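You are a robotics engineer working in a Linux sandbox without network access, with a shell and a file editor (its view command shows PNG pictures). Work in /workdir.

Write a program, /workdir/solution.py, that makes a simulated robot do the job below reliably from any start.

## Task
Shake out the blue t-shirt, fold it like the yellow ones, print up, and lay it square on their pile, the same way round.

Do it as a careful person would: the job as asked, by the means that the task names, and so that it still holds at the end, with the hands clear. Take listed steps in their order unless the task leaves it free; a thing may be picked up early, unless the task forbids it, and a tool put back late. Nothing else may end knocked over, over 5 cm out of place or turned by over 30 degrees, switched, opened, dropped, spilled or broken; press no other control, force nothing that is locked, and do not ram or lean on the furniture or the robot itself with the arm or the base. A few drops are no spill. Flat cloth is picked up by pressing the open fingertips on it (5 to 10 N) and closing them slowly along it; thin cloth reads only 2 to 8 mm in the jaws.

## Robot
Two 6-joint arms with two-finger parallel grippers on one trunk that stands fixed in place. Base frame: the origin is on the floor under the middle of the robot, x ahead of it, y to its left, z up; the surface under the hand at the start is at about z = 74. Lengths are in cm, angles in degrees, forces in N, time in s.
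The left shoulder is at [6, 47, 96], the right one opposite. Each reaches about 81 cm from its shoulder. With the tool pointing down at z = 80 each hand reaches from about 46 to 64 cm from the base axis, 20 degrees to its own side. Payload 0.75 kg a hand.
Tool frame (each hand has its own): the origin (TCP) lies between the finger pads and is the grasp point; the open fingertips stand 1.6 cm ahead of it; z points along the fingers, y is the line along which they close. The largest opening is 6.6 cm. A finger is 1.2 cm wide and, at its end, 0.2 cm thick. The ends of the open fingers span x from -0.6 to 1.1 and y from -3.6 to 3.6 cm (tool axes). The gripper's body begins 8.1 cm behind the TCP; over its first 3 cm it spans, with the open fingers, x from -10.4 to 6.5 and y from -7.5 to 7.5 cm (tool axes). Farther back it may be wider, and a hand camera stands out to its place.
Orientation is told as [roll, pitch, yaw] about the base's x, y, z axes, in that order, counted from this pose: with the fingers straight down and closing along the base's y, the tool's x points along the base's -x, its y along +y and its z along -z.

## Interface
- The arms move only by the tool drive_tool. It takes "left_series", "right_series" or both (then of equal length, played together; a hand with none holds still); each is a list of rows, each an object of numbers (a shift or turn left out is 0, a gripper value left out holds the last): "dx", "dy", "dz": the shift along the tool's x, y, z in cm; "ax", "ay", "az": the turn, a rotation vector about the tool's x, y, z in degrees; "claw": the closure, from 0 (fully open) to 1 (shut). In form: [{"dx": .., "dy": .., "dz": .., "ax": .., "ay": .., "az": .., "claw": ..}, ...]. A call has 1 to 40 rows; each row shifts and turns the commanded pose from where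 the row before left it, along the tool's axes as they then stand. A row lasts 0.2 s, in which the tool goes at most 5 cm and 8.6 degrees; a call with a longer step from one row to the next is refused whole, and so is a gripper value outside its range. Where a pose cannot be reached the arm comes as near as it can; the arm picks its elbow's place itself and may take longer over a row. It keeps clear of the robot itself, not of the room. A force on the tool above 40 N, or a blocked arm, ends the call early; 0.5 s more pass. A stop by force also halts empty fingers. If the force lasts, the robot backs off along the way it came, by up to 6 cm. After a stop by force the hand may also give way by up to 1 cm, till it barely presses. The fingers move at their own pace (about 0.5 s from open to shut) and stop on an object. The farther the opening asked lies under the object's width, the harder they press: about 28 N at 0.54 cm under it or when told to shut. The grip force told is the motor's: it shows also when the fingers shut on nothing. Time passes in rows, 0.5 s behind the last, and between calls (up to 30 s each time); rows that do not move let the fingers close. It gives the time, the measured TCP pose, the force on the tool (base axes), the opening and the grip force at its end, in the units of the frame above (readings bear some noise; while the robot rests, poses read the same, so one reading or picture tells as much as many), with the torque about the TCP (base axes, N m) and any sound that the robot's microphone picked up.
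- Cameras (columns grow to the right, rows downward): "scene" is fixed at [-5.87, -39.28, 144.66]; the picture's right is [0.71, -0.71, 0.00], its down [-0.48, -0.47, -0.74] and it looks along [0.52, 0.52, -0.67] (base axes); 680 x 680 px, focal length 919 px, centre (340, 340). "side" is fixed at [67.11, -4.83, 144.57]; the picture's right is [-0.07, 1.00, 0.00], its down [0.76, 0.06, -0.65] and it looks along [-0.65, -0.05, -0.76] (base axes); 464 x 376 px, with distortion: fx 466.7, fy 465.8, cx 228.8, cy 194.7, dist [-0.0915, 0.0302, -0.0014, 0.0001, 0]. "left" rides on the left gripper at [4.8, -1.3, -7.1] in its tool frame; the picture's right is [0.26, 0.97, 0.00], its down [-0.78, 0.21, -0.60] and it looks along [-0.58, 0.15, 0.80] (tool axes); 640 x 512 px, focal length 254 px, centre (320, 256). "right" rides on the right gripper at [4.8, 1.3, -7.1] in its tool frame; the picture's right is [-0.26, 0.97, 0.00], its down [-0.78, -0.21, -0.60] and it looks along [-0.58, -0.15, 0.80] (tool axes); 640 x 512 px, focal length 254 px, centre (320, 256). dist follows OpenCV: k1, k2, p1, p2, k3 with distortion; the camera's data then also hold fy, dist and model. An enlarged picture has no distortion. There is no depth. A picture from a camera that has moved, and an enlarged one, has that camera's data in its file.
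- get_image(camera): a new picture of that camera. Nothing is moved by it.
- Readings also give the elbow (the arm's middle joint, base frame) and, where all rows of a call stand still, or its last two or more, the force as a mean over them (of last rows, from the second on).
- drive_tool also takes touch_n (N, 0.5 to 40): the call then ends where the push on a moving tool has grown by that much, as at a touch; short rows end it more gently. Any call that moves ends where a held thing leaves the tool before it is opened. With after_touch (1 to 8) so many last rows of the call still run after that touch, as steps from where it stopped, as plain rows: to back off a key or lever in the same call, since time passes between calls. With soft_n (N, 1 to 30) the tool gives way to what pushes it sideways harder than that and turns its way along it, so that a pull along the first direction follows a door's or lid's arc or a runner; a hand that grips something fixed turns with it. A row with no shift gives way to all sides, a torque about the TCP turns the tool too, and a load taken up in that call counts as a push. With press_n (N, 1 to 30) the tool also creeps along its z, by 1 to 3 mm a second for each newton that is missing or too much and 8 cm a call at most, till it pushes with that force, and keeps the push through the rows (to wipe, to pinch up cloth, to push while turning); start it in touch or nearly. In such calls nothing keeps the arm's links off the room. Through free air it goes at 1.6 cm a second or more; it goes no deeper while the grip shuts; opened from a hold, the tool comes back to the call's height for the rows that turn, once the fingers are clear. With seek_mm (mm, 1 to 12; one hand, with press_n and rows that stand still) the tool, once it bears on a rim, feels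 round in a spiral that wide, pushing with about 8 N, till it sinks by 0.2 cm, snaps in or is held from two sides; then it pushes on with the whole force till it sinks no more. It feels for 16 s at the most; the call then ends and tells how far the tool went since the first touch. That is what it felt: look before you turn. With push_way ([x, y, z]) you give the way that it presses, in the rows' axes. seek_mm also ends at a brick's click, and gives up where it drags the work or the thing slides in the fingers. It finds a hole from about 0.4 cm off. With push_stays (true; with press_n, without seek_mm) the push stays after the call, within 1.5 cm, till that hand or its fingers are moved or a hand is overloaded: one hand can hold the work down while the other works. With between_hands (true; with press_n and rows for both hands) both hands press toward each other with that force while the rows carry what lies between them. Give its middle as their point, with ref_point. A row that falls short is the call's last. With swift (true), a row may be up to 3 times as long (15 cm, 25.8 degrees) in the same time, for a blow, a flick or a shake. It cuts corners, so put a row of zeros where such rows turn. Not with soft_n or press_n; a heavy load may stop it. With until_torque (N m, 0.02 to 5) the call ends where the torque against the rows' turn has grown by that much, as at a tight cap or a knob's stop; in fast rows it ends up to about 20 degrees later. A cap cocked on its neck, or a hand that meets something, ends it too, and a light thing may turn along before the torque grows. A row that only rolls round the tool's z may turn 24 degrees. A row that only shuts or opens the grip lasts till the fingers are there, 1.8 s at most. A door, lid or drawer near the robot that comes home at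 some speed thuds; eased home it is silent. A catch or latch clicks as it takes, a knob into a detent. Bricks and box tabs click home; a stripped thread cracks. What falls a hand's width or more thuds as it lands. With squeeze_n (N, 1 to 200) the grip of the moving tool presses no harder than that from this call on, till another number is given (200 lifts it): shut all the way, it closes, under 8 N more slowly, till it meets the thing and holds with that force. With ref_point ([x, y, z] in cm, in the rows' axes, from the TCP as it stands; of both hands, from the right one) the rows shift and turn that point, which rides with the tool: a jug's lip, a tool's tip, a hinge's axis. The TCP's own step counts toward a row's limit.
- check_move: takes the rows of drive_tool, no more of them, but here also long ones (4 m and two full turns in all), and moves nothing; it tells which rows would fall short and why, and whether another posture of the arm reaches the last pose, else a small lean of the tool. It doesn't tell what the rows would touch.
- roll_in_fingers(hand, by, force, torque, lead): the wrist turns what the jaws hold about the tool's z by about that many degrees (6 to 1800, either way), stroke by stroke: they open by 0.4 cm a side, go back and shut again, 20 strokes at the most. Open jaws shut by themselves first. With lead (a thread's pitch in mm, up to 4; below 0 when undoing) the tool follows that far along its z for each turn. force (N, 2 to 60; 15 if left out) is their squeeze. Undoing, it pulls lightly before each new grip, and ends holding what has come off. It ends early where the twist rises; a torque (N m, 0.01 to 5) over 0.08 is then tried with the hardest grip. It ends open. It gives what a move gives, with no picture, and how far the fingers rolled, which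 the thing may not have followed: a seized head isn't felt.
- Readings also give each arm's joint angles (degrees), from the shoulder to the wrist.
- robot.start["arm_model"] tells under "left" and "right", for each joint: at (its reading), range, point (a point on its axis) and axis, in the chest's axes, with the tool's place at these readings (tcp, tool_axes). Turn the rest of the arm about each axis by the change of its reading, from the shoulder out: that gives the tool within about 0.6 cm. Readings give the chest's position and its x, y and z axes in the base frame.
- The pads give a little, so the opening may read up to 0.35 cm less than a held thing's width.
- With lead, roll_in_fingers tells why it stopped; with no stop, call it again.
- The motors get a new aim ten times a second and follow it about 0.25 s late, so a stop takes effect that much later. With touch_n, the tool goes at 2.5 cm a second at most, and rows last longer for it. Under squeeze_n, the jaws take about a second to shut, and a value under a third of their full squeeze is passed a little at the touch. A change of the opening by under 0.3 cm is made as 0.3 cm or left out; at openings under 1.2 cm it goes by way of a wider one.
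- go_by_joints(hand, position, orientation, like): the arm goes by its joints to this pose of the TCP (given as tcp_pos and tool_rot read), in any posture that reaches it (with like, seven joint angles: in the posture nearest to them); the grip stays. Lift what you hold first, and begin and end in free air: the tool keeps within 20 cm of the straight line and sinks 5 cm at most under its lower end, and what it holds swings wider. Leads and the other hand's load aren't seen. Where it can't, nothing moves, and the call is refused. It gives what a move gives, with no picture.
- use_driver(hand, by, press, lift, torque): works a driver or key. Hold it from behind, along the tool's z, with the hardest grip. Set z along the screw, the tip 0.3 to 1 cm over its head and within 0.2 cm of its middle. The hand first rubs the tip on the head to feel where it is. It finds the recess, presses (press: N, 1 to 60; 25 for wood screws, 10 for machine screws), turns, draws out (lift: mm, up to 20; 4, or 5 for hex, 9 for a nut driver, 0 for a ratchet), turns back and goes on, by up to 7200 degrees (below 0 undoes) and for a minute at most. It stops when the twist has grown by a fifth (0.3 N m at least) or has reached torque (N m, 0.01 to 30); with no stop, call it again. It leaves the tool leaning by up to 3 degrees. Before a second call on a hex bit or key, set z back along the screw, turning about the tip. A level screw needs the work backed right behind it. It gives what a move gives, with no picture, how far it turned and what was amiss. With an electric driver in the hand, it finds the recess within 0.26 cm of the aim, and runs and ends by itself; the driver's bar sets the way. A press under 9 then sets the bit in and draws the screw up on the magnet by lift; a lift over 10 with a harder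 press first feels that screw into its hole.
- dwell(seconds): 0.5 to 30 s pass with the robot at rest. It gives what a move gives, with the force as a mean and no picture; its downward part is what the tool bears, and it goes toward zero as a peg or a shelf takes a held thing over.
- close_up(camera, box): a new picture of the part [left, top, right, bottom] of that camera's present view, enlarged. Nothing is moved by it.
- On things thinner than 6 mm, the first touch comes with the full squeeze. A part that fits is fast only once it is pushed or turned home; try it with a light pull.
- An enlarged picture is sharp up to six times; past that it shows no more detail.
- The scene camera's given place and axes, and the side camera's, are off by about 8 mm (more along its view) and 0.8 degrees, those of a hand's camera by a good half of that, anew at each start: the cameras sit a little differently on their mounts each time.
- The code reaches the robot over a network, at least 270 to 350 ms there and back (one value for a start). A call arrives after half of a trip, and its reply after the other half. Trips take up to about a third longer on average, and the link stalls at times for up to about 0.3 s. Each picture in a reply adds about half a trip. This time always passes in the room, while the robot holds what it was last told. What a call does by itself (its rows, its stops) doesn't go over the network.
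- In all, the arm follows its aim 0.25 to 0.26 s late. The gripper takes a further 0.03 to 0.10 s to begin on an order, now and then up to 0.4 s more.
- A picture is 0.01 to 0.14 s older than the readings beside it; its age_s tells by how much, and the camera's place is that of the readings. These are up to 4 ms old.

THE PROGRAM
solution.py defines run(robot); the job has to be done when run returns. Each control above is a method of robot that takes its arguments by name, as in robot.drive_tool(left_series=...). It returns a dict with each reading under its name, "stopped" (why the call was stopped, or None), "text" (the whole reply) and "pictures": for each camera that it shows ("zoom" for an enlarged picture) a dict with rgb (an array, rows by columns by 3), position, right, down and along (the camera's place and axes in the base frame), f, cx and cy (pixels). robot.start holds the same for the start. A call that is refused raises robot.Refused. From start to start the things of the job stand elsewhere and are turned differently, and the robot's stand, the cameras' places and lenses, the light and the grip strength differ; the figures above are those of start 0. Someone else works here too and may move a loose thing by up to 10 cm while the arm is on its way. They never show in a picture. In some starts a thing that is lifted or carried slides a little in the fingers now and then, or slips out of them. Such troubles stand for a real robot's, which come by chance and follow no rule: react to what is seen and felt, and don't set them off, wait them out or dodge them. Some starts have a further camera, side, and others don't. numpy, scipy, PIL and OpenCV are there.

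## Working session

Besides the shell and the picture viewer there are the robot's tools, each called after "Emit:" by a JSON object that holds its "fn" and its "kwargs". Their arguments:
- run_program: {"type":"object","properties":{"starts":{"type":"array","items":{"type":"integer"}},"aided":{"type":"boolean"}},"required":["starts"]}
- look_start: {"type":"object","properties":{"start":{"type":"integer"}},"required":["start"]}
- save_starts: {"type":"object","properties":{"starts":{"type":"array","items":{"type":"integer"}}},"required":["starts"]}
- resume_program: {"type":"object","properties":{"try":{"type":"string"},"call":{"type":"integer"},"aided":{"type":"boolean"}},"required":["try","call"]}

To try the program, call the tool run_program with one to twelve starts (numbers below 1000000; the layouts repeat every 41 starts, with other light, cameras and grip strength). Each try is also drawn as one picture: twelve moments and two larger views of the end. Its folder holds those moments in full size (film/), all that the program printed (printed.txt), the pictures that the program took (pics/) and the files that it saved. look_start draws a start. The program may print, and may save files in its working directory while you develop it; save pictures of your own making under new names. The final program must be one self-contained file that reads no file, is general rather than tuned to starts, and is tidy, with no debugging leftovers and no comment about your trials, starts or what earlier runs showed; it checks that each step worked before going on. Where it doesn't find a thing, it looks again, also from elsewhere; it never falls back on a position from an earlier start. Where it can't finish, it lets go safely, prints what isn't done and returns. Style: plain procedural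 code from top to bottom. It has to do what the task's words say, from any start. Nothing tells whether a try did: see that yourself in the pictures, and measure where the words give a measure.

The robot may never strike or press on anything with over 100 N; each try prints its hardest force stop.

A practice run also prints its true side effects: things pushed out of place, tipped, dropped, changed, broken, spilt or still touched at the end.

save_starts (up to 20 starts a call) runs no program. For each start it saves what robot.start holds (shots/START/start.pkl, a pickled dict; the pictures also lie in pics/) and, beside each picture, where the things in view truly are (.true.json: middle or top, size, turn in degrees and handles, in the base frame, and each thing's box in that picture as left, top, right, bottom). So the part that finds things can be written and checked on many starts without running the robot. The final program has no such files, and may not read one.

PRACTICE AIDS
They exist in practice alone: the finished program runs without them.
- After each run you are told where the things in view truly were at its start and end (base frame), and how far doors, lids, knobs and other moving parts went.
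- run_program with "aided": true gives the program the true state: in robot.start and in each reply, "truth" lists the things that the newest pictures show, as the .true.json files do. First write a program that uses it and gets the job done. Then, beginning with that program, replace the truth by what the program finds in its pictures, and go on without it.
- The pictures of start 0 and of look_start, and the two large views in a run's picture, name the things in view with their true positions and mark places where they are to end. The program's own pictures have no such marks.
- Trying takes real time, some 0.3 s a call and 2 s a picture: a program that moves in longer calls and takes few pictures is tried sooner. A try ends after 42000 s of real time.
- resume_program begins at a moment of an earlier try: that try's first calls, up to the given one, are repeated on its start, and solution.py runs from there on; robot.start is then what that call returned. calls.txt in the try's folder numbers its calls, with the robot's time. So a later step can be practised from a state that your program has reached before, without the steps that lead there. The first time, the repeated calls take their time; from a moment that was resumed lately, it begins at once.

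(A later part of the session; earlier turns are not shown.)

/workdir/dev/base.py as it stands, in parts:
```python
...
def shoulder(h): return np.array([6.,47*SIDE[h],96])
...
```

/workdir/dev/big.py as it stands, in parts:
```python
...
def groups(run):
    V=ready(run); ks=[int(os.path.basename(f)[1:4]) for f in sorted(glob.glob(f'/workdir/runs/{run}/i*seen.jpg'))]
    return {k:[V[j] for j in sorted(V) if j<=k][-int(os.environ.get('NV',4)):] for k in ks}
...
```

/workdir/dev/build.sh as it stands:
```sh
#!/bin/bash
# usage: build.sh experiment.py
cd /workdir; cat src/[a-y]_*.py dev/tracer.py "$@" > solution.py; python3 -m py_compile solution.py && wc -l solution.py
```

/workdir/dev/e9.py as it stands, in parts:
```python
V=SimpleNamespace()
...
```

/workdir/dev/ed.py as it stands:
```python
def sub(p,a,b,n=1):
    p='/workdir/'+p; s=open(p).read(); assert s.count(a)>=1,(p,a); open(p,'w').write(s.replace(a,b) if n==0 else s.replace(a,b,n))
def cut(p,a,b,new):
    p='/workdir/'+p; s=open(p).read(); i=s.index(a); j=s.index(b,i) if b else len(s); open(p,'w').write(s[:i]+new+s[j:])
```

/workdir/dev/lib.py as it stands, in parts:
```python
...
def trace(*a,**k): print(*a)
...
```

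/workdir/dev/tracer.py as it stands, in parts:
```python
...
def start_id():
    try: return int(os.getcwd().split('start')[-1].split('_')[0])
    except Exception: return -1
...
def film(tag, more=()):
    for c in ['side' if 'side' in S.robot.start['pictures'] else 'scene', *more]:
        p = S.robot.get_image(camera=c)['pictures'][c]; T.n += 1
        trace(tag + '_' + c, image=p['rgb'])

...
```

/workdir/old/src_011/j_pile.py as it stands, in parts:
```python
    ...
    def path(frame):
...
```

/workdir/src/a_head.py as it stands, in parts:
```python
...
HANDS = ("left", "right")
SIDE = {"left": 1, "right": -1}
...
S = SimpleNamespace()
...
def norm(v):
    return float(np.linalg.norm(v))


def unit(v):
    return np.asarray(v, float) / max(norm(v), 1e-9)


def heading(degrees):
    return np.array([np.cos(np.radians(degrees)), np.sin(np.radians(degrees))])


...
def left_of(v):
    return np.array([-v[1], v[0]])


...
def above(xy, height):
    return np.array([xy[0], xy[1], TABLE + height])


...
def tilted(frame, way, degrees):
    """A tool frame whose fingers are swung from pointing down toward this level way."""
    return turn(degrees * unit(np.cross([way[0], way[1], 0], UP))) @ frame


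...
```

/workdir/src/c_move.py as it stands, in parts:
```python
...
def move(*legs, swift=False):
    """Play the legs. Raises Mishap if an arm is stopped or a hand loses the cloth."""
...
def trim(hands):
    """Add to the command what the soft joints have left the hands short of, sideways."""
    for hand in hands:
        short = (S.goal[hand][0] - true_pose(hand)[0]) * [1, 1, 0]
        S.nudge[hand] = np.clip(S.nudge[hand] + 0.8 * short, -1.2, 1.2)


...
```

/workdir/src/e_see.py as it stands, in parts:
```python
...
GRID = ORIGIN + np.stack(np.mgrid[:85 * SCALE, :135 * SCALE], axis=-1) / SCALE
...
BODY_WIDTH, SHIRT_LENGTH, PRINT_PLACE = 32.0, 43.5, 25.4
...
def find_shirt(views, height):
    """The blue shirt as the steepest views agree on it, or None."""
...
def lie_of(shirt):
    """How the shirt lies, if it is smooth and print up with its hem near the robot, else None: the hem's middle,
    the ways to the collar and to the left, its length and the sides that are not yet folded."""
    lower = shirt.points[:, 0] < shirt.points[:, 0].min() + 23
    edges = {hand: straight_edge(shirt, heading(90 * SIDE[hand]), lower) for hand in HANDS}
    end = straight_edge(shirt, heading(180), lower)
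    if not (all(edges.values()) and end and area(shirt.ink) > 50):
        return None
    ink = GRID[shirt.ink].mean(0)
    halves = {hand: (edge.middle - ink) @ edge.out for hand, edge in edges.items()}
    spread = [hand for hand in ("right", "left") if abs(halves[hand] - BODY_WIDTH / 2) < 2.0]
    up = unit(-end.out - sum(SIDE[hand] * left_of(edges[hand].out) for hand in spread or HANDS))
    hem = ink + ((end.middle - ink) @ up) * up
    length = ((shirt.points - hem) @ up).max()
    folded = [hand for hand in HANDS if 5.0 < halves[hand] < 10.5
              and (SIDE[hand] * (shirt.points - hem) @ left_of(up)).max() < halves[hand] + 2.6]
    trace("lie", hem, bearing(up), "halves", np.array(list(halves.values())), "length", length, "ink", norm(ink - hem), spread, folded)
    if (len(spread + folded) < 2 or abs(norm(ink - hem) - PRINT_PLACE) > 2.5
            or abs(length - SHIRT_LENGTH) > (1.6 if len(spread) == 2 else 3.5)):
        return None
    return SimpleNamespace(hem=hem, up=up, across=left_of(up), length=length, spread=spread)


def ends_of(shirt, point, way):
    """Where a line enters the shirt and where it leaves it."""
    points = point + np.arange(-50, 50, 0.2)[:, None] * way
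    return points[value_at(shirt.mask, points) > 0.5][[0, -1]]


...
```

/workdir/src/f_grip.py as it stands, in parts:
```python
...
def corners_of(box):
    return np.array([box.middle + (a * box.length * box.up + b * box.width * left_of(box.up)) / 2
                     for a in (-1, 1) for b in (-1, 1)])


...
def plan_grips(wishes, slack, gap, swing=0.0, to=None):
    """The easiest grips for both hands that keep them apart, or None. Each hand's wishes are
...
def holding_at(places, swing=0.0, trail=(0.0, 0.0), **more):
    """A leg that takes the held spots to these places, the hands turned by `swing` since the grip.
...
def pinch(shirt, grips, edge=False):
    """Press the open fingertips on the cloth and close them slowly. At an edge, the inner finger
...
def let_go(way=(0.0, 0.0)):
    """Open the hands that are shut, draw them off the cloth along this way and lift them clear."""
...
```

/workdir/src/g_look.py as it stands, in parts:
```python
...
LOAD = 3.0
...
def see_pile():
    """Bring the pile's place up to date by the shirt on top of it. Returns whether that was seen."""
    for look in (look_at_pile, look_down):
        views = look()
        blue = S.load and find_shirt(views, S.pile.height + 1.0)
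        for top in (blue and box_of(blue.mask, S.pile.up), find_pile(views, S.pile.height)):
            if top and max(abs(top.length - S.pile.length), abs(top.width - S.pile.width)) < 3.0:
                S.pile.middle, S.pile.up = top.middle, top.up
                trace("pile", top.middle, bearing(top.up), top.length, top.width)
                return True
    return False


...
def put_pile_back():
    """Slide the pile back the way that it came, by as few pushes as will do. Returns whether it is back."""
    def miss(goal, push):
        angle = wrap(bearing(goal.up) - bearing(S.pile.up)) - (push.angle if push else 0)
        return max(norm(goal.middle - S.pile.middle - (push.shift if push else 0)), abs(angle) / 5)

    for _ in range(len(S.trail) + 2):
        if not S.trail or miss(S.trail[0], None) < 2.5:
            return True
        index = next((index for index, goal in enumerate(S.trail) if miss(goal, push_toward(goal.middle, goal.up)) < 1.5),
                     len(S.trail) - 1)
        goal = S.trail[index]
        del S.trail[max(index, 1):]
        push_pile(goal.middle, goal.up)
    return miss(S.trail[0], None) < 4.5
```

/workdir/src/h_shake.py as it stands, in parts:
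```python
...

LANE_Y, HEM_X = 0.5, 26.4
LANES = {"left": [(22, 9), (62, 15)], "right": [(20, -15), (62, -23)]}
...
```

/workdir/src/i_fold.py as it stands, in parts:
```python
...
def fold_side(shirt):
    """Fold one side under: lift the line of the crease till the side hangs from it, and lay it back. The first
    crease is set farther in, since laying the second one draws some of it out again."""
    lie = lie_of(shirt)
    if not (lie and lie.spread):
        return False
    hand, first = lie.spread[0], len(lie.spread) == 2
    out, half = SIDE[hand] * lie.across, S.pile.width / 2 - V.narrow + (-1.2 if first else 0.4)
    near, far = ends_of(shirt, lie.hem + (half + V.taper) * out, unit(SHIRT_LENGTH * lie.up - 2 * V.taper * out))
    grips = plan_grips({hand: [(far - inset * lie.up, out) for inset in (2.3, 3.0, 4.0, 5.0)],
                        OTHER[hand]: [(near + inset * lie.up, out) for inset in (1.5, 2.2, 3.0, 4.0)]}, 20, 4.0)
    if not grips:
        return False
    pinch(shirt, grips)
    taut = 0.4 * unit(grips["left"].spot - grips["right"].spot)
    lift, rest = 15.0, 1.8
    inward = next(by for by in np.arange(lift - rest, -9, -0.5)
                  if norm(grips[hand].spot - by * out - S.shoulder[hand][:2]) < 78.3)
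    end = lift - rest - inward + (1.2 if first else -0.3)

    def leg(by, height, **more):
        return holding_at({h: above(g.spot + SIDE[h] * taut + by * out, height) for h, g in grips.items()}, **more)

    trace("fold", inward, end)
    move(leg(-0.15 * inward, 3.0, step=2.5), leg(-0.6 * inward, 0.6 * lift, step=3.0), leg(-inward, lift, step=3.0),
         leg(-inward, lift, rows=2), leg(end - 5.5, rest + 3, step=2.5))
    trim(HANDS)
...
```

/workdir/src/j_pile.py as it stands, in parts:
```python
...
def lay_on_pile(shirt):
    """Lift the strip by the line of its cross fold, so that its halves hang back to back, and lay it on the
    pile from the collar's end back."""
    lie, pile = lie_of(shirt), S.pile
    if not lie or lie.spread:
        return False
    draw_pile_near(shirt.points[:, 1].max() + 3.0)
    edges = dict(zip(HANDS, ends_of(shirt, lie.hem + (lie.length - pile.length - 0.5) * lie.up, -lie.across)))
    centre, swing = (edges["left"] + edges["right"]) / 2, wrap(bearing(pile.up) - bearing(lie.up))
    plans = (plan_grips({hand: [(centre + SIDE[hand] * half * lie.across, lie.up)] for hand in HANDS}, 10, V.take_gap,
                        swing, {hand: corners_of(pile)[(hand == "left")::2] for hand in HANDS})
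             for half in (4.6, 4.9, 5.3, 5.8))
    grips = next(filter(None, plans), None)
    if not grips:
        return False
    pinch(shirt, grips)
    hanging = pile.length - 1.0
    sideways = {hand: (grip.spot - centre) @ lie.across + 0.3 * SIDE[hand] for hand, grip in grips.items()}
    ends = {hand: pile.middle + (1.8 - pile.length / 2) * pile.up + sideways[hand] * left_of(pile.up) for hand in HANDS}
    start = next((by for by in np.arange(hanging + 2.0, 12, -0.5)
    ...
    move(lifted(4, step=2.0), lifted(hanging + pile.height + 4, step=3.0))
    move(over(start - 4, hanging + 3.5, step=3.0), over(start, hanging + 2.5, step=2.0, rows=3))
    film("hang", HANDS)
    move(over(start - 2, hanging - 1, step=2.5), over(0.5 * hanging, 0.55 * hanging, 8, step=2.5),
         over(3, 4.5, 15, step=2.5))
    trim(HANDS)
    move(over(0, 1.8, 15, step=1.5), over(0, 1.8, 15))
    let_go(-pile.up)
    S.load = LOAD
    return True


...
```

```bash
cd /workdir/dev; cat > t21.py <<'E'
# per-side widths of strip and package
from lib import *
import lib,big
lib.trace=lambda *a,**k:None
def last(d,key,before=None):
    t=open(d+'trace.txt').read()
    if before: t=t.split('\n'+before)[0]
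    return [l for l in t.split('\n') if l.startswith(key)][-1]
def sides(sh,c,up,ats):
    o=[]
    for a in ats:
        try: e=ends_of(sh,c+a*up,-left_of(up)); o.append((e-c)@left_of(up)*[1,-1])
        except IndexError: o.append([0,0])
    return np.array(o).T
for a in sys.argv[1:]:
    r,s=a.split('_'); run=f'{r}_start{s}'; d=f'/workdir/runs/{run}/'
    txt=open(d+'trace.txt').read()
    if '\ntop ' not in txt: continue
    os.environ['NV']='4'; G=big.groups(run); ks=list(G)
    n=int(re.findall(r'#(\d+)',txt.split('\nlay ')[0])[-1]); k=max(k for k in ks if k<n); kt=min(k for k in ks if k>n)
    sh=find_shirt(G[k],0.3); ink=GRID[sh.ink].mean(0); up=heading(float(last(d,'lie','lay ').split(']')[1].split()[0]))
    st=sides(sh,ink,up,[-22,-12,-4,4,11])
    P=last(d,'pile','top '); pu=heading(float(P.split(']')[1].split()[0]))
    t=find_shirt(G[kt][-2:],5.0); ti=GRID[t.ink].mean(0); pk=sides(t,ti,pu,[-3.5,0,4,8,11,13])
    v=last(d,'variant'); 
    print(a,v[8:120]); 
    for i in (0,1): print('   ','LR'[i],' '.join('%4.1f'%x for x in st[i]),' -> ',' '.join('%4.1f'%x for x in pk[i]), '  ', '%.1f'%(pk[i].max()-st[i][2:].mean()))
E
python3 t21.py 011_10 011_36 011_22 011_13 011_4 012_54 012_63 012_43 012_45 012_77 012_51 012_58 012_66 012_68
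```

```text
011_10 {'inset': 3.9, 'width': 16.3, 'extra': 1.0, 'over': -1, 'gap': 4.2, 'take_gap': 5}
    L  8.4  8.4  8.6  8.4  8.8  ->   8.4  8.8  9.2  9.8 10.2 10.2    1.6
    R  7.0  7.0  7.4  7.8  7.8  ->   7.8  8.4  8.6  9.2  9.4  9.4    1.7
011_36 {'inset': 3.2, 'width': 16.3, 'extra': 1.0, 'over': -1, 'gap': 3.5, 'take_gap': 4}
    L  7.6  7.8  8.0  8.2  8.2  ->   7.6  8.6  9.4 10.4 10.4 10.2    2.3
    R  8.0  7.8  8.0  7.8  8.2  ->   8.4  8.4  8.6  8.6  8.6  8.2    0.6
011_22 {'inset': 3.9, 'width': 17.5, 'extra': 1.0, 'over': -1, 'gap': 4.2, 'take_gap': 4}
    L  8.6  8.6  8.8  8.6  9.0  ->   8.6  9.0  9.8 10.6 10.2 10.0    1.8
    R  8.0  8.0  8.2  8.6  9.0  ->   8.8  9.0  9.0  8.8  8.8  8.4    0.4
011_13 {'inset': 2.4, 'width': 17.5, 'extra': 1.0, 'over': 0.5, 'gap': 4.2, 'take_gap': 5}
    L  9.2  9.4  9.4  9.4  9.6  ->   9.4 10.2 11.4 12.0 11.0 10.2    2.5
    R  8.8  9.2  9.2  9.2  9.4  ->   9.2  9.8 10.2 10.0 10.2  9.8    0.9
011_4 {'inset': 2.4, 'width': 16.3, 'extra': 1.0, 'over': 0.5, 'gap': 4.2, 'take_gap': 3.5}
    L  7.8  8.0  8.0  7.8  8.4  ->   8.4  9.2 10.6 11.8 12.4 12.2    4.3
    R  7.8  8.0  8.0  8.2  8.4  ->   8.2  9.8 11.2 12.4 13.2 13.8    5.6
012_54 {'take_gap': 5.5, 'narrow': 0.8, 'taper': 0.0}
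    L 10.0 10.2 10.0 10.6 11.0  ->  10.2 10.6 11.6 12.8 12.8 11.8    2.3
    R  7.2  7.6  7.6  7.4  7.2  ->   7.2  8.2  8.6  8.4  8.4  7.8    1.2
012_63 {'take_gap': 4.5, 'narrow': 1.25, 'taper': 0.0}
    L  9.8  9.8  9.4  9.6 10.2  ->   9.8 10.6 11.2 12.2 12.4 12.2    2.7
    R  7.6  7.4  7.4  7.6  7.6  ->   7.4  8.0  8.4  8.8  9.0  8.8    1.5
012_43 {'take_gap': 5.5, 'narrow': 1.25, 'taper': 0.0}
    L  8.6  9.2  9.4  9.6 10.2  ->   9.4  9.2 10.0 10.0  9.8  9.0    0.3
    R  7.6  8.0  8.0  8.6  7.8  ->   6.8  7.8  8.6  8.8  8.8  8.4    0.7
012_45 {'take_gap': 6.4, 'narrow': 1.25, 'taper': 0.0}
    L  9.0  9.6  9.8 10.2 11.0  ->  10.4 10.4 11.2 12.2 12.6 12.2    2.3
    R  8.0  8.2  8.2  8.0  7.6  ->   7.8  7.8  8.0  8.2  8.4  7.8    0.5
012_77 {'take_gap': 4.5, 'narrow': 0.8, 'taper': 0.6}
    L 10.4 10.0  9.8 10.0  9.6  ->   9.4 10.4 11.2 12.8 13.2 12.2    3.4
    R  8.4  7.8  7.4  7.2  6.8  ->   7.0  8.4  9.4 10.4 10.6 10.4    3.5
012_51 {'take_gap': 5.5, 'narrow': 0.8, 'taper': 0.6}
    L 10.0  9.6  9.2  9.0  9.8  ->   8.8  9.4  9.8 10.4 10.6 10.8    1.5
    R  8.8  8.8  8.2 10.4  7.4  ->   8.4  8.6  9.0  9.6  9.6  9.6    0.9
012_58 {'take_gap': 4.5, 'narrow': 1.25, 'taper': 0.6}
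    L  9.8  9.4  9.4  9.2  9.4  ->   9.6 10.4 11.2 12.0 12.0 11.6    2.7
    R  8.2  8.2  7.6  7.6  7.2  ->   7.0  8.6  9.6 10.4 10.6 10.6    3.1
012_66 {'take_gap': 5.5, 'narrow': 1.25, 'taper': 0.6}
    L  9.2  9.2  9.2  9.2  8.2  ->  10.0  9.6 10.0 10.4 10.6 10.6    1.7
    R  8.4  8.2  7.8  9.2  7.2  ->   7.4  8.0  8.4  8.8  9.2  9.4    1.3
012_68 {'take_gap': 6.4, 'narrow': 1.25, 'taper': 0.6}
    L  9.0  9.4  9.4  9.6  9.2  ->   9.8 10.4 11.6 12.6 13.0 12.8    3.6
    R  7.2  7.6  7.6  7.2  6.8  ->   8.0  8.2  8.2  8.6  8.6  8.4    1.4
```

```bash
cd /workdir; for r in 012_start54 012_start63 012_start43 012_start45 012_start77 012_start51 012_start58 012_start66 012_start68 011_start10 011_start36 011_start22 011_start13 011_start4; do echo "== $r $(grep '^lay ' runs/$r/trace.txt) $(grep -E '^top ' runs/$r/trace.txt)"; grep -B3 -A16 "^lay " runs/$r/trace.txt | grep -E "goal" | sed -E 's/.*err \[ *([^]]*)\] tilt ([0-9]+).*/\1 t\2/' | awk '{printf "%s%5.1f %5.1f %5.1f %s", (NR%2?" || ":" | "), $1,$2,$3,$4} END {print ""}' | cut -c1-230; done
```

```text
== 012_start54 lay 21.18 17.68 1.64 top [-0.76  0.27] 9.00 22.39 20.97 0.91 [-5.5  -1.57]
 ||   0.3  -0.5   0.6 t22 |   0.5   0.6   1.1 t40 ||  -0.1   0.0   0.3 t21 |   0.0   0.3  -1.3 t38 ||  -0.4   0.0   0.4 t22 |  -0.4   0.4  -0.1 t81 ||   0.2  -0.1  -0.1 t25 |   0.1   0.0  -1.8 t40 ||   0.3  -0.1   0.7 t27 |   1.1 
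== 012_start63 lay 21.25 19.75 -5.57 top [0.59 0.04] 2.50 22.40 21.46 0.91 [-6.27 -1.55]
 ||   0.3  -0.4   0.7 t22 |   0.4   0.6   1.0 t40 ||  -0.0  -0.1  -1.2 t20 |  -0.0   0.2  -2.9 t37 ||  -0.0  -0.2  -0.8 t21 |  -0.2   0.2  -1.4 t76 ||  -0.1   0.0  -0.8 t24 |   0.3  -0.4  -2.4 t40 ||   0.5  -0.1   0.2 t26 |   1.3 
== 012_start43 lay 21.34 17.84 -6.93 top [-1.12 -1.05] 3.00 21.63 18.90 0.91 [-5.71 -0.52]
 ||   0.4  -0.4   0.5 t22 |   0.5   0.7   1.3 t40 ||  -0.1  -0.2  -0.9 t20 |   0.3   0.4  -3.2 t37 ||  -0.2  -0.2  -0.7 t21 |  -0.2   0.4  -1.6 t76 ||  -0.2  -0.1  -0.9 t24 |   0.1   0.0  -1.0 t40 ||   0.4  -0.2   0.1 t26 |   1.4 
== 012_start45 lay 21.54 19.54 3.15 top [-1.14  0.51] 5.00 22.86 20.76 0.91 [-6.37 -1.82]
 ||   0.4  -0.6   0.7 t22 |   0.4   0.6   1.2 t41 ||  -0.0  -0.2  -1.0 t23 |   0.0   0.1  -2.9 t37 ||  -0.2  -0.2  -0.7 t21 |  -0.3   0.1  -1.4 t77 ||  -0.4  -0.2  -0.7 t24 |   0.4  -0.5  -2.1 t40 ||   0.5  -0.1   0.1 t26 |   1.5 
== 012_start77 lay 21.35 21.35 -3.90 top [-0.78 -0.75] 4.00 21.32 23.71 0.87 [-5.62 -0.99]
 ||   0.3  -0.5   0.6 t22 |   0.6   0.7   1.1 t40 ||  -0.2  -0.3  -1.2 t21 |   0.2   0.0  -3.5 t37 ||  -0.4  -0.2  -0.8 t20 |  -0.2   0.3  -1.5 t77 ||  -0.5   0.2  -0.6 t24 |   0.3  -0.5  -2.4 t39 ||   0.3  -0.3   0.1 t26 |   1.7 
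== 012_start51 lay 21.03 23.03 -5.85 top [-0.54 -0.5 ] 5.00 22.27 20.18 0.92 [-5.63 -0.07]
 ||   0.1  -0.4   0.5 t22 |   0.8   0.5   1.0 t40 ||  -0.1  -0.2  -0.9 t22 |   0.2   0.3  -3.2 t37 ||  -0.1  -0.2  -0.7 t21 |  -0.1   0.2  -1.6 t72 ||  -0.3  -0.1  -0.7 t24 |   0.4  -0.5  -2.6 t39 ||   0.2  -0.1   0.4 t25 |   1.3 
== 012_start58 lay 21.15 20.15 -1.09 top [-0.27 -1.05] 2.50 22.08 22.57 0.89 [-5.62 -0.45]
 ||   0.5  -0.5   0.7 t22 |   0.6   0.7   1.2 t40 ||   0.0  -0.2  -1.0 t20 |   0.1   0.4  -3.1 t37 ||   0.2  -0.2  -0.6 t21 |  -0.0   0.3  -1.6 t78 ||  -0.0   0.1  -0.9 t24 |   0.3  -0.4  -2.8 t39 ||   0.3  -0.2   0.1 t25 |   1.4 
== 012_start66 lay 21.06 23.06 -13.29 top [-0.03 -0.39] 0.50 21.83 19.81 0.93 [-6.29 -0.6 ]
 ||   0.3  -0.2   0.4 t22 |   0.7   0.6   1.3 t40 ||  -0.2  -0.2  -0.9 t20 |   0.1   0.2  -2.6 t38 ||  -0.2  -0.1  -0.5 t21 |  -0.1   0.2  -1.1 t70 ||  -0.2  -0.1  -0.8 t25 |   0.2  -0.4  -1.5 t40 ||   0.3  -0.1   0.0 t26 |   0.7 
== 012_start68 lay 21.06 22.56 -0.18 top [-0.89 -0.08] 8.50 22.32 21.34 0.91 [-5.72 -1.46]
 ||   0.4  -0.5   0.6 t22 |   1.0   0.8   1.4 t41 ||  -0.1  -0.4  -2.4 t20 |   0.5   0.2  -3.4 t37 ||  -0.1  -0.3  -0.5 t21 |   0.3   0.2  -1.4 t82 ||  -0.2  -0.2  -0.8 t24 |   0.5  -0.4  -2.4 t39 ||   0.4  -0.2   0.1 t26 |   1.6 
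== 011_start10 lay 21.14 22.14 -2.52 top [-0.27 -0.39] 2.50 23.11 19.51 0.91
 ||   0.1  -0.4   0.7 t19 |   0.6   0.6   1.4 t40 ||   0.0  -0.2  -0.9 t17 |   0.4   0.2  -3.0 t37 ||  -0.1  -0.1  -0.8 t18 |  -0.1   0.4  -1.2 t77 ||   0.0   0.1  -0.6 t22 |   0.2  -0.6  -2.8 t39 ||   0.4  -0.2   0.1 t23 |   0.7 
== 011_start36 lay 21.04 17.54 -4.62 top [-0.86  0.8 ] 2.50 22.82 19.04 0.91
 ||   0.5  -0.5   0.9 t22 |   0.8   0.8   1.5 t41 ||   0.2  -0.2  -1.8 t20 |   0.4   0.4  -3.1 t37 ||  -0.2  -0.1  -0.6 t21 |   0.1   0.4  -1.4 t74 ||  -0.2  -0.1  -1.1 t24 |   0.3  -0.1  -1.8 t40 ||   0.4  -0.1   0.0 t26 |   1.3 
== 011_start22 lay 21.68 16.18 -2.91 top [-1.66  0.72] 2.50 22.60 19.82 0.91
 ||   0.3  -0.5   1.0 t22 |   0.5   0.6   1.3 t40 ||   0.1   0.0  -2.7 t20 |  -0.1   0.3  -2.9 t37 ||  -0.3   0.0  -0.8 t21 |  -0.6   0.6  -1.8 t74 ||   0.1   0.0  -1.0 t24 |   0.4  -0.3  -2.2 t40 ||   0.6  -0.2   0.0 t26 |   1.5 
== 011_start13 lay 21.32 16.82 -0.32 top [-1.39  0.89] 1.50 20.81 22.12 0.91
 ||   0.4  -0.4   0.9 t1 |   0.3   0.5   1.3 t34 ||  -0.1  -0.2  -0.7 t5 |   0.0   0.2  -3.2 t31 ||  -0.5  -0.3  -0.6 t1 |  -0.3   0.3  -1.8 t74 ||  -0.3   0.0  -0.9 t13 |  -0.1  -0.1  -0.8 t35 ||   0.3  -0.2  -0.1 t15 |   1.2  -0
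== 011_start4 lay 20.90 23.40 -7.56 top [-0.16 -0.44] -2.00 21.94 25.62 0.84
 ||   0.2  -0.3   0.8 t6 |   0.8   0.7   1.4 t40 ||  -0.1  -0.4  -0.9 t12 |   0.4   0.5  -3.1 t37 ||  -0.2  -0.3  -0.7 t6 |   0.3   0.4  -1.5 t75 ||  -0.4  -0.1  -0.8 t14 |   0.7  -0.4  -2.7 t39 ||   0.2  -0.1   0.0 t16 |   1.3   
```

```bash
cd /workdir; sed -n '100,108p' runs/012_start66/calls.txt | cut -c1-300; ls runs/012_start66/pics | tail -4; for r in 012_start54 012_start63 012_start43 012_start45 012_start77 012_start51 012_start58 012_start66 012_start68; do grep -A16 "^lay " runs/$r/trace.txt | grep -E "goal" | tail -2 | cut -c1-120; done; grep -A24 "^lay " runs/012_start66/trace.txt | grep "^#"; grep "^#" runs/012_start66/trace.txt | grep move | awk '{printf "%s:%s/%s ", $1,$5,$7}'
```

```text
100 183.9 s drive_tool
101 185.4 s drive_tool
102 193.6 s drive_tool
103 197.7 s drive_tool
104 199.8 s drive_tool
105 202.4 s drive_tool
106 205.6 s drive_tool
107 205.9 s get_image
108 206.4 s get_image
182_left.json
182_left.png
183_side.json
183_side.png
      l goal [31.8 27.2 81.2] err [ 0.3 -0.1  0.7] tilt 27 F [2.8, -1.3, 1.3] w 0.57
      r goal [32.3 15.8 81. ] err [ 1.1  0.2 -0.3] tilt 42 F [6.9, 10.1, 2.1] w 0.57
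      l goal [31.1 29.3 80.7] err [ 0.5 -0.1  0.2] tilt 26 F [3.6, -0.5, 2.3] w 0.74
      r goal [30.4 18.  80.5] err [ 1.3  0.  -0.3] tilt 42 F [8.2, 8.9, 6.4] w 0.78
      l goal [31.  30.5 81.2] err [ 0.4 -0.2  0.1] tilt 26 F [1.8, 1.0, 1.6] w 0.64
      r goal [30.3 19.1 81. ] err [ 1.4 -0.  -0.2] tilt 42 F [7.4, 9.2, 7.6] w 0.61
      l goal [29.8 28.7 80.7] err [ 0.5 -0.1  0.1] tilt 26 F [1.4, 0.4, 2.8] w 0.52
      r goal [29.7 17.3 80.5] err [1.5 0.1 0.2] tilt 42 F [8.1, 8.5, 8.0] w 0.55
      l goal [31.6 27.7 80.7] err [ 0.3 -0.3  0.1] tilt 26 F [1.8, 0.8, 2.6] w 0.36
      r goal [30.9 16.3 80.5] err [1.7 0.1 0. ] tilt 42 F [8.2, 5.7, 8.5] w 0.78
      l goal [29.7 28.3 81.2] err [ 0.2 -0.1  0.4] tilt 25 F [2.4, -1.0, 0.9] w 0.70
      r goal [28.6 16.9 81. ] err [ 1.3  0.1 -0.4] tilt 41 F [6.9, 5.2, 7.5] w 0.68
      l goal [30.7 28.  81.2] err [ 0.3 -0.2  0.1] tilt 25 F [2.1, -0.7, 1.4] w 0.70
      r goal [30.5 16.6 81. ] err [ 1.4  0.1 -0.5] tilt 41 F [8.7, 8.6, 6.6] w 0.66
      l goal [32.8 29.8 81.2] err [ 0.3 -0.1  0. ] tilt 26 F [2.6, -0.2, 2.7] w 0.59
      r goal [30.4 18.7 81. ] err [0.7 0.  0.3] tilt 41 F [2.1, -0.9, 5.6] w 0.63
      l goal [29.7 27.2 81.2] err [ 0.4 -0.2  0.1] tilt 26 F [2.2, -0.4, 2.4] w 0.71
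      r goal [29.4 15.8 81. ] err [ 1.6  0.1 -0.2] tilt 42 F [8.5, 7.1, 7.7] w 0.71
#128 move 12 real 4578 t 255.1 
#129 move 11 real 4818 t 258.3 
#133 move 13 real 5131 t 263.2 
#134 move 4 real 5261 t 264.9 
#135 move 8 real 5388 t 267.2 
#136 move 19 real 5401 t 271.9 
#137 snap left
#138 move 8 real 5410 t 274.8 
#3:12/4.8 #6:25/8.5 #9:37/12.0 #12:51/16.0 #15:64/19.6 #18:74/22.3 #21:84/25.3 #24:95/28.5 #27:189/44.8 #30:201/47.9 #33:214/51.6 #35:225/54.6 #37:235/58.2 #38:265/64.9 #39:272/66.9 #41:281/69.9 #43:295/73.8 #46:304/76.0 #47:337/77.4 #48:433/79.2 #49:597/82.1 #50:638/83.2 #51:679/84.2 #52:714/85.2 #53:754/86.4 #54:785/87.4 #55:863/89.7 #56:1214/94.2 #57:1374/96.9 #58:1384/99.5 #61:1400/102.5 #64:1446/113.3 #65:1454/115.1 #68:1466/117.3 #69:1515/118.7 #70:1694/120.6 #71:1968/123.6 #72:2068/125.8 #73:2356/132.3 #74:2436/134.9 #75:2470/143.7 #76:2477/145.3 #79:2491/148.6 #82:2517/153.9 #85:2529/156.2 #86:2563/157.6 #87:2738/161.1 #88:3119/165.2 #89:3234/167.2 #90:3334/170.1 #91:3342/173.2 #94:3352/176.2 #97:3369/181.5 #100:3378/183.9 #101:3417/185.4 #102:3803/193.6 #103:3953/197.7 #104:4013/199.8 #105:4060/202.4 #106:4067/205.6 #109:4076/208.7 #112:4087/212.4 #114:4094/215.4 #116:4106/221.3 #117:4125/227.7 #118:4141/235.4 #120:4149/238.3 #122:4165/245.3 #125:4173/247.6 #126:4192/249.0 #127:4288/251.9 #128:4578/255.1 #129:4818/258.3 #133:5131/263.2 #134:5261/264.9 #135:5388/267.2 #136:5401/271.9 #138:5410/274.8 #141:5422/278.9 #142:5531/285.9 #143:5535/288.0 #145:5543/290.9 #147:5559/296.9 #148:5661/303.8 #149:5674/309.3 #151:5683/312.2 
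```

```bash
cd /workdir; mkdir -p old/src_012 && cp src/*.py old/src_012/; cat > /tmp/p.py <<'E'
import sys; sys.path.insert(0,'/workdir/dev')
from ed import *
sub('src/h_shake.py','LANE_Y, HEM_X = 0.5, 26.4','LANE_Y, HEM_X = -1.4, 26.4')
sub('src/e_see.py','spread = [hand for hand in ("right", "left") if','spread = [hand for hand in HANDS if')
sub('src/e_see.py','< halves[hand] + 2.6]','< halves[hand] + 3.6]')
sub('src/i_fold.py','''    out, half = SIDE[hand] * lie.across, S.pile.width / 2 - V.narrow + (-1.2 if first else 0.4)
    near, far = ends_of(shirt, lie.hem + (half + V.taper) * out, unit(SHIRT_LENGTH * lie.up - 2 * V.taper * out))
''','''    out, half = SIDE[hand] * lie.across, S.pile.width / 2 - (2.3 if first else 1.3)
    near, far = ends_of(shirt, lie.hem + half * out, lie.up)
''')
sub('src/i_fold.py','(1.2 if first else -0.3)','(1.5 if first else -0.5)')
cut('src/j_pile.py','    plans = (plan_grips','    S.load = LOAD','''    plans = (plan_grips({hand: [(centre + SIDE[hand] * half * lie.across, lie.up)] for hand in HANDS}, 10, 5.7,
                        swing, {hand: corners_of(pile)[(hand == "left")::2] for hand in HANDS})
             for half in (V.half, 4.2, 4.6, 4.9, 5.3, 5.8))
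    grips = next(filter(None, plans), None)
    if not grips:
        return False
    pinch(shirt, grips)
    hanging, sag = pile.length - 1.0, {"left": 0.0, "right": 1.3}
    sideways = {hand: (grip.spot - centre) @ lie.across + V.taut * SIDE[hand] for hand, grip in grips.items()}
    ends = {hand: pile.middle + (2.0 - pile.length / 2) * pile.up + sideways[hand] * left_of(pile.up) for hand in HANDS}
    start = next((by for by in np.arange(hanging + 2.0, 12, -0.5)
                  if norm(ends["right"] + by * pile.up - S.shoulder["right"][:2]) < 78.5), 12.0)
    frame = grips["left"].frame

    def lifted(height, **more):
        return holding_at({hand: above(centre + sideways[hand] * lie.across, height + 1.5 * sag[hand]) for hand in HANDS},
                          **more)

    def over(by, height, trail=0.0, **more):
        grips["left"].frame = tilted(frame, -lie.across, V.twist * np.clip(1 - trail / 15, 0, 1))
        return holding_at({hand: above(ends[hand] + by * pile.up, pile.height + height + sag[hand]) for hand in HANDS},
                          swing, trail * pile.up, **more)

    trace("lay", hanging, start, swing)
    move(lifted(4, step=2.0), lifted(hanging + pile.height + 3.5, step=3.0), over(start - 4, hanging + 3.5, step=3.0),
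         over(start, hanging + 2.5, step=2.0, rows=3))
    move(over(start - 2, hanging - 1, step=2.5), over(0.5 * hanging, 0.55 * hanging, 8, step=2.5),
         over(3, 4.5, 15, step=2.5))
    trim(HANDS)
    move(over(0, 1.8, 15, step=1.5), over(0, 1.8, 15))
    let_go(-pile.up)
''')
E
python3 /tmp/p.py; cat dev/ed.py; sed -n 24,72p src/j_pile.py
```

```text
def sub(p,a,b,n=1):
    p='/workdir/'+p; s=open(p).read(); assert s.count(a)>=1,(p,a); open(p,'w').write(s.replace(a,b) if n==0 else s.replace(a,b,n))
def cut(p,a,b,new):
    p='/workdir/'+p; s=open(p).read(); i=s.index(a); j=s.index(b,i) if b else len(s); open(p,'w').write(s[:i]+new+s[j:])
                    options.append((overreach(pile) + 0.1 * far + 0.03 * abs(angle) + 0.01 * abs(skew), pile))
    goal = min(options, key=lambda option: option[0])[1]
    if goal:
        slide_pile(goal.middle, goal.up)
    trace("reach", overreach(S.pile), left_bound(), bound)


def lay_on_pile(shirt):
    """Lift the strip by the line of its cross fold, so that its halves hang back to back, and lay it on the
    pile from the collar's end back."""
    lie, pile = lie_of(shirt), S.pile
    if not lie or lie.spread:
        return False
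    draw_pile_near(shirt.points[:, 1].max() + 3.0)
    edges = dict(zip(HANDS, ends_of(shirt, lie.hem + (lie.length - pile.length - 0.5) * lie.up, -lie.across)))
    centre, swing = (edges["left"] + edges["right"]) / 2, wrap(bearing(pile.up) - bearing(lie.up))
    plans = (plan_grips({hand: [(centre + SIDE[hand] * half * lie.across, lie.up)] for hand in HANDS}, 10, 5.7,
                        swing, {hand: corners_of(pile)[(hand == "left")::2] for hand in HANDS})
             for half in (V.half, 4.2, 4.6, 4.9, 5.3, 5.8))
    grips = next(filter(None, plans), None)
    if not grips:
        return False
    pinch(shirt, grips)
    hanging, sag = pile.length - 1.0, {"left": 0.0, "right": 1.3}
    sideways = {hand: (grip.spot - centre) @ lie.across + V.taut * SIDE[hand] for hand, grip in grips.items()}
    ends = {hand: pile.middle + (2.0 - pile.length / 2) * pile.up + sideways[hand] * left_of(pile.up) for hand in HANDS}
    start = next((by for by in np.arange(hanging + 2.0, 12, -0.5)
                  if norm(ends["right"] + by * pile.up - S.shoulder["right"][:2]) < 78.5), 12.0)
    frame = grips["left"].frame

    def lifted(height, **more):
        return holding_at({hand: above(centre + sideways[hand] * lie.across, height + 1.5 * sag[hand]) for hand in HANDS},
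                          **more)

    def over(by, height, trail=0.0, **more):
        grips["left"].frame = tilted(frame, -lie.across, V.twist * np.clip(1 - trail / 15, 0, 1))
        return holding_at({hand: above(ends[hand] + by * pile.up, pile.height + height + sag[hand]) for hand in HANDS},
                          swing, trail * pile.up, **more)

    trace("lay", hanging, start, swing)
    move(lifted(4, step=2.0), lifted(hanging + pile.height + 3.5, step=3.0), over(start - 4, hanging + 3.5, step=3.0),
         over(start, hanging + 2.5, step=2.0, rows=3))
    move(over(start - 2, hanging - 1, step=2.5), over(0.5 * hanging, 0.55 * hanging, 8, step=2.5),
         over(3, 4.5, 15, step=2.5))
    trim(HANDS)
    move(over(0, 1.8, 15, step=1.5), over(0, 1.8, 15))
    let_go(-pile.up)
    S.load = LOAD
    return True
```

```bash
cd /workdir; cat > /tmp/p.py <<'E'
import sys; sys.path.insert(0,'/workdir/dev')
from ed import *
sub('src/g_look.py','abs(top.width - S.pile.width)) < 3.0:','abs(top.width - S.pile.width)) < 4.0:')
sub('src/g_look.py','miss(S.trail[0], None) < 2.5:','miss(S.trail[0], None) < 2.3:')
E
python3 /tmp/p.py; cat > dev/e10.py <<'E'


V=SimpleNamespace()
_run=run; _neat=lies_neatly
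def run(robot):
    global MOST_STEPS, lies_neatly
    k=STARTS.index(start_id()) if start_id() in STARTS else [s%41 for s in STARTS].index(start_id()) if start_id() in [s%41 for s in STARTS] else start_id()%12
    V.half=[4.6,3.6][k%2]; V.taut=[-0.3,0.3,-0.9][k//4]; V.twist=[0,25][k//2%2]
    MOST_STEPS=6 if 'mock' not in os.getcwd() else 20
    def lies_neatly():
        ok=_neat(); print('neat',ok); return ok or 'mock' not in os.getcwd()
    S.robot=robot; trace('variant',vars(V))
    try: _run(robot); film('end')
    except Exception as e:
        import traceback; trace('STOP',traceback.format_exc()); print('stop:',repr(e)[:80])
STARTS=[42,44,46,47, 48,49,50,53, 55,56,57,60]
E
bash dev/build.sh dev/e10.py; cat dev/mock.py
```

```text
1349 solution.py
"""Kinematic stand-in for the robot: checks limits and that the code runs."""
import sys, os, pickle, json, glob, numpy as np, importlib.util
N=[]
def note(*a):
    if a not in N: N.append(a)
def cloud(mod,h,p,f):
    B=mod.BODY; B=np.vstack([B,(B[:,None]+B).reshape(-1,3)[::3]/2,[[0,0,0]]]); pts=mod.joint_axes(h,mod.inverse(h,p,f))[1]
    ring=[a*f[:,0]+b*f[:,1] for a,b in((4,0),(-4,0),(0,4),(0,-4))]
    arm=[p-f[:,2]*z+r for z in (12,16,20,24) for r in ring]+[pts[2]+t*(pts[3]-pts[2])+4*np.array(r) for t in np.arange(0,1.01,.15) for r in((1,0,0),(-1,0,0),(0,1,0),(0,-1,0),(0,0,1),(0,0,-1))]
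    return np.vstack([p+B@f.T,arm])
def make(mod,s):
    st=pickle.load(open(f'/workdir/shots/{s}/start.pkl','rb')); th=[]
    for f in glob.glob(f'/workdir/shots/{s}/pics/*true.json'): th+=json.load(open(f))['things']
    st['truth']=th
    class Rb:
        class Refused(Exception): pass
        start=st; t=0
        P={h:(np.array(st[h+'_tcp_pos']),mod.tool_axes(st[h+'_tool_rot'])) for h in mod.HANDS}; W={h:6.6 for h in mod.HANDS}
        def rd(self):
            r=dict(st); r['time_s']=self.t; r['stopped']=None; r['text']=''
            for h,(p,f) in self.P.items():
                r[h+'_tcp_pos']=p.round(2).tolist(); r[h+'_tool_rot']=mod.Rotation.from_matrix(f@mod.TOOL_DOWN).as_euler('xyz',degrees=True).tolist(); r[h+'_grip_width']=max(self.W[h],.4)
            return r
        def drive_tool(self,swift=False,**k):
            m=3 if swift else 1
            n=len(k.get('left_series') or k.get('right_series')); assert n<=40; worst=99
            for i in range(n):
                for h in mod.HANDS:
                    if not k.get(h+'_series'): continue
                    r=k[h+'_series'][i]; p,f=self.P[h]; d=np.array([r['dx'],r['dy'],r['dz']]); a=np.array([r['ax'],r['ay'],r['az']])
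                    assert np.linalg.norm(d)<=5*m and np.linalg.norm(a)<=8.6*m,r
                    q0=mod.inverse(h,p,f); self.P[h]=(p+f@d,f@mod.turn(a)); self.W[h]=6.6*(1-r['claw']); q=mod.inverse(h,*self.P[h])
                    if abs(q-q0).max()>25*m: note('JUMP',sys._getframe(2).f_code.co_name,h)
                    if getattr(mod.S,'pile',None) is not None and not mod.body_clear(self.P[h][0]+[0,0,.6],self.P[h][1]) and sys._getframe(2).f_code.co_name!='push_pile': note('TOUCH',sys._getframe(2).f_code.co_name,h,*(self.P[h][0].round().tolist() if os.environ.get('WHERE') else ()))
                d=np.linalg.norm(cloud(mod,'left',*self.P['left'])[:,None]-cloud(mod,'right',*self.P['right']),axis=2).min()
                if d<worst: worst=d; at=[self.P[h][0].round() for h in mod.HANDS]
            if worst<4.5: note('NEAR',sys._getframe(2).f_code.co_name,round(worst))
            self.t+=.2*n+.85
            return self.rd()
        def go_by_joints(self,hand,position,orientation,like): self.P[hand]=(np.array(position),mod.tool_axes(orientation)); return self.rd()
        def get_image(self,camera): self.t+=.5; return {'pictures':{camera:st['pictures'][camera]}}
        def check_move(self,**k): return {'text':''}
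        def dwell(self,seconds): return self.rd()
    return Rb()

def poly(mod,pts,ink=None):
    import cv2
    m=np.zeros(mod.GRID.shape[:2],np.uint8); cv2.fillPoly(m,[((np.array(pts)-mod.ORIGIN)*mod.SCALE)[:,::-1].round().astype(np.int32)],1)
    return mod.shape_of(m>0,m<0 if ink is None else np.linalg.norm(mod.GRID-ink,axis=2)<5)
def stub(mod,st):
    S=mod.S; th={t['name']+('U' if t.get('foot_top_z',[0,0])[1]>77 else ''):t for t in st['truth']}
    p=th.get('folded yellow t-shirtU') or dict(centre=[45.5,38.2],yaw=-85); up=mod.heading(p['yaw']+90); c=np.array(p['centre'][:2])
    mod.calibrate=lambda v:setattr(S,'fingers',{}) or True
    mod.pile_height=lambda v:4.0
    mod.find_pile=lambda v,h:mod.SimpleNamespace(middle=S.pile.middle if S.pile else c,up=S.pile.up if S.pile else up,height=4.0,length=22.2,width=18.6)
    n=th['checked napkin']; ne=max(q[1] for q in n['corners']+n['own_corners'])
    mod.find_clutter=lambda v:(mod.GRID[...,1]<ne)&(mod.GRID[...,1]>-56)&(abs(mod.GRID[...,0]-n['centre'][0])<5)
    mod.show=lambda *a,**k:np.zeros((4,4,3),np.uint8); mod.has_moved=lambda *a:False
    own=np.array(th['blue t-shirt']['own_corners'])[:,:2]; Q=mod.turn(mod.UP*(mod.bearing(own[3]-own[2])-mod.bearing([-4.1,20.1])))[:2,:2]
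    heap=[own[2]+Q@(np.array(q)-[38.1,-20.7]) for q in [(38.3,-23),(46.2,-19),(44,-11),(43,-2),(36,-0.5),(33.2,1.9),(29,-1.6),(27.5,-8),(32,-19),(36,-18)]]
    half=[(0,16.1),(25.5,16.1),(25.5,19.8),(31,20),(38.3,13),(43.5,5),(42,0)]; full=half+[(u,-v) for u,v in half[-2::-1]]; m=mod.LANE_Y
    s1=[(92-x,y) for x,y in [(62,m+16),(39,m+16),(36,m+20),(33,m+19),(28,m+20),(34,m+10),(36,m),(34,m-10),(28,m-21),(38,m-16),(62,m-16)]]
    flat=[(24.7+u,m+v) for u,v in full]
    ST={'heap':lambda:(heap,None),'s1':lambda:(s1,(53,m)),'flat':lambda:(flat,(50.1,m)),'down':lambda:(flat,None),
        'far':lambda:([(62-u*.85,m+v) for u,v in full],(40,m)),'fardown':lambda:([(62-u*.85,m+v) for u,v in full],None),
        'side':lambda:([(44+v,3-u*.75) for u,v in full],None),'rope':lambda:([(33,9),(36,11),(50,2),(59,-8),(54,-15),(46,-9)],None),
        'half':lambda:([(24.7+u,m-2.5+max(v,-7.3)) for u,v in full],(50.1,m-2.5)),'strip':lambda:([(24.7+u,m-1.7+np.clip(v,-8.4,8.4)) for u,v in full],(50.1,m-1.7)),
        'top':lambda:(mod.corners_of(S.pile)[[0,1,3,2]],S.pile.middle-5.5*S.pile.up),'wide':lambda:(S.pile.middle+(mod.corners_of(S.pile)[[0,1,3,2]]-S.pile.middle)*1.17,S.pile.middle-5.5*S.pile.up)}
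    seq=os.environ.get('SEQ','heap s1 flat half strip top').split()
    mod.find_shirt=lambda v,h:poly(mod,*ST[seq[0]]())
    lg=mod.let_go
    def let_go(*a):
        if len(seq)>1 and sys._getframe(1).f_code.co_name!='clear_hands': seq.pop(0)
        lg(*a)
    mod.let_go=let_go
if __name__=='__main__':
    for s in map(int,sys.argv[1:]):
        d=f'/tmp/mock_start{s}'; os.system(f'rm -rf {d}'); os.makedirs(d); os.chdir(d)
        sp=importlib.util.spec_from_file_location('sol','/workdir/solution.py'); mod=importlib.util.module_from_spec(sp); sp.loader.exec_module(mod)
        r=make(mod,s%41); stub(mod,r.start); mod.run(r); print('  ',s,round(r.t),*N); N.clear()
```

```bash
cd /workdir/dev; sed -i "s/'half':lambda:(\[(24.7+u,m-2.5+max(v,-7.3)) for u,v in full\],(50.1,m-2.5)),'strip':lambda:(\[(24.7+u,m-1.7+np.clip(v,-8.4,8.4)) for u,v in full\],(50.1,m-1.7))/'half':lambda:([(24.7+u,m+4.5+min(v,7.3)) for u,v in full],(50.1,m+4.5)),'strip':lambda:([(24.7+u,m+2.0+np.clip(v,-8.2,8.2)) for u,v in full],(50.1,m+2.0))/" mock.py; (WHERE=1 python3 mock.py 42 44 46 47 48 49 > /tmp/m1.txt 2>&1 &  WHERE=1 python3 mock.py 50 53 55 56 57 60 > /tmp/m2.txt 2>&1; wait); cat /tmp/m1.txt /tmp/m2.txt | grep -v "^The blue\|^neat True"; for s in 42 44 46 47 48 49 50 53 55 56 57 60; do grep -E "^(pinch|lay|reach)" /tmp/mock_start$s/trace.txt | tail -4 | tr '\n' ' ' | sed 's/array//g' | cut -c1-220; echo; done
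```

```text
   42 280 ('NEAR', 'lift_and_shake', 4) ('TOUCH', 'let_go', 'right', 28.0, 17.0, 83.0)
   44 280
   46 237 ('NEAR', 'pinch', 4) ('NEAR', 'lift_and_shake', 4)
   47 276 ('NEAR', 'pinch', 4) ('NEAR', 'lift_and_shake', 4)
   48 237 ('NEAR', 'pinch', 4) ('NEAR', 'lift_and_shake', 4)
   49 236 ('NEAR', 'pinch', 4) ('NEAR', 'lift_and_shake', 3) ('TOUCH', 'let_go', 'right', 28.0, 17.0, 83.0)
   50 237 ('NEAR', 'pinch', 4) ('NEAR', 'lift_and_shake', 4)
   53 278 ('NEAR', 'lift_and_shake', 4)
   55 235 ('NEAR', 'pinch', 4) ('NEAR', 'lift_and_shake', 4)
   56 279
   57 278 ('NEAR', 'pinch', 4) ('NEAR', 'lift_and_shake', 4)
   60 234 ('NEAR', 'pinch', 4) ('NEAR', 'lift_and_shake', 4)
pinch [(([26.3, -4.9]), 0, 0), (([62.2, -4.9]), 20, 36)] reach 2.54 11.97 11.80 pinch [(([45.4,  5.2]), 90, 21), (([45.4, -4. ]), 90, 39)] lay 21.20 23.20 -4.17 

pinch [(([26.3, -4.9]), 0, 0), (([62.2, -4.9]), 20, 36)] reach 3.21 12.36 11.80 pinch [(([45.4,  5.2]), 90, 21), (([45.4, -4. ]), 90, 39)] lay 21.20 19.20 0.01 

pinch [(([26.3, -4.9]), 0, 0), (([62.2, -4.9]), 20, 36)] reach 2.50 12.18 11.80 pinch [(([45.4,  5.2]), 90, 21), (([45.4, -4. ]), 90, 39)] lay 21.20 22.20 -4.17 

pinch [(([26.3, -4.9]), 0, 0), (([62.2, -4.9]), 20, 36)] reach 2.26 12.24 11.80 pinch [(([45.4,  5.2]), 90, 21), (([45.4, -4. ]), 90, 39)] lay 21.20 20.70 0.01 

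pinch [(([26.3, -4.9]), 0, 0), (([62.2, -4.9]), 20, 36)] reach 3.88 12.35 11.80 pinch [(([45.4,  5.2]), 90, 21), (([45.4, -4. ]), 90, 39)] lay 21.20 19.70 -3.79 

pinch [(([26.3, -4.9]), 0, 0), (([62.2, -4.9]), 20, 36)] reach 2.60 12.11 11.80 pinch [(([45.4,  5.2]), 90, 21), (([45.4, -4. ]), 90, 39)] lay 21.20 23.20 -5.42 

pinch [(([26.3, -4.9]), 0, 0), (([62.2, -4.9]), 20, 36)] reach 3.37 12.03 11.80 pinch [(([45.4,  5.2]), 90, 21), (([45.4, -4. ]), 90, 39)] lay 21.20 19.70 0.49 

pinch [(([26.3, -4.9]), 0, 0), (([62.2, -4.9]), 20, 36)] reach 2.82 11.90 11.80 pinch [(([45.4,  5.2]), 90, 21), (([45.4, -4. ]), 90, 39)] lay 21.20 20.70 -1.08 

pinch [(([26.3, -4.9]), 0, 0), (([62.2, -4.9]), 20, 36)] reach 3.43 11.81 11.80 pinch [(([45.4,  5.2]), 90, 21), (([45.4, -4. ]), 90, 39)] lay 21.20 17.70 -0.14 

pinch [(([26.3, -4.9]), 0, 0), (([62.2, -4.9]), 20, 36)] reach 2.48 11.85 11.80 pinch [(([45.4,  5.2]), 90, 21), (([45.4, -4. ]), 90, 39)] lay 21.20 23.20 -5.99 

pinch [(([26.3, -4.9]), 0, 0), (([62.2, -4.9]), 20, 36)] reach 2.57 12.26 11.80 pinch [(([45.4,  5.2]), 90, 21), (([45.4, -4. ]), 90, 39)] lay 21.20 19.20 0.01 

pinch [(([26.3, -4.9]), 0, 0), (([62.2, -4.9]), 20, 36)] reach 3.99 12.23 11.80 pinch [(([45.4,  5.2]), 90, 21), (([45.4, -4. ]), 90, 39)] lay 21.20 17.70 -2.85 
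```

```bash
cd /workdir; cat > /tmp/p.py <<'E'
import sys; sys.path.insert(0,'/workdir/dev')
from ed import *
sub('src/j_pile.py','(V.half, 4.2, 4.6, 4.9, 5.3, 5.8)','(4.6, 4.9, 5.3, 5.8)')
sub('src/j_pile.py','10, 5.7,','10, V.gap,')
sub('dev/e10.py','V.half=[4.6,3.6][k%2]','V.gap=[5.3,6.2][k%2]')
E
python3 /tmp/p.py; bash dev/build.sh dev/e10.py; cd dev; WHERE=1 python3 mock.py 47 53
```

```text
1349 solution.py
neat True
The blue shirt lies folded on the pile.
   47 276 ('NEAR', 'pinch', 4) ('NEAR', 'lift_and_shake', 4)
neat True
The blue shirt lies folded on the pile.
   53 278 ('NEAR', 'lift_and_shake', 4)
```

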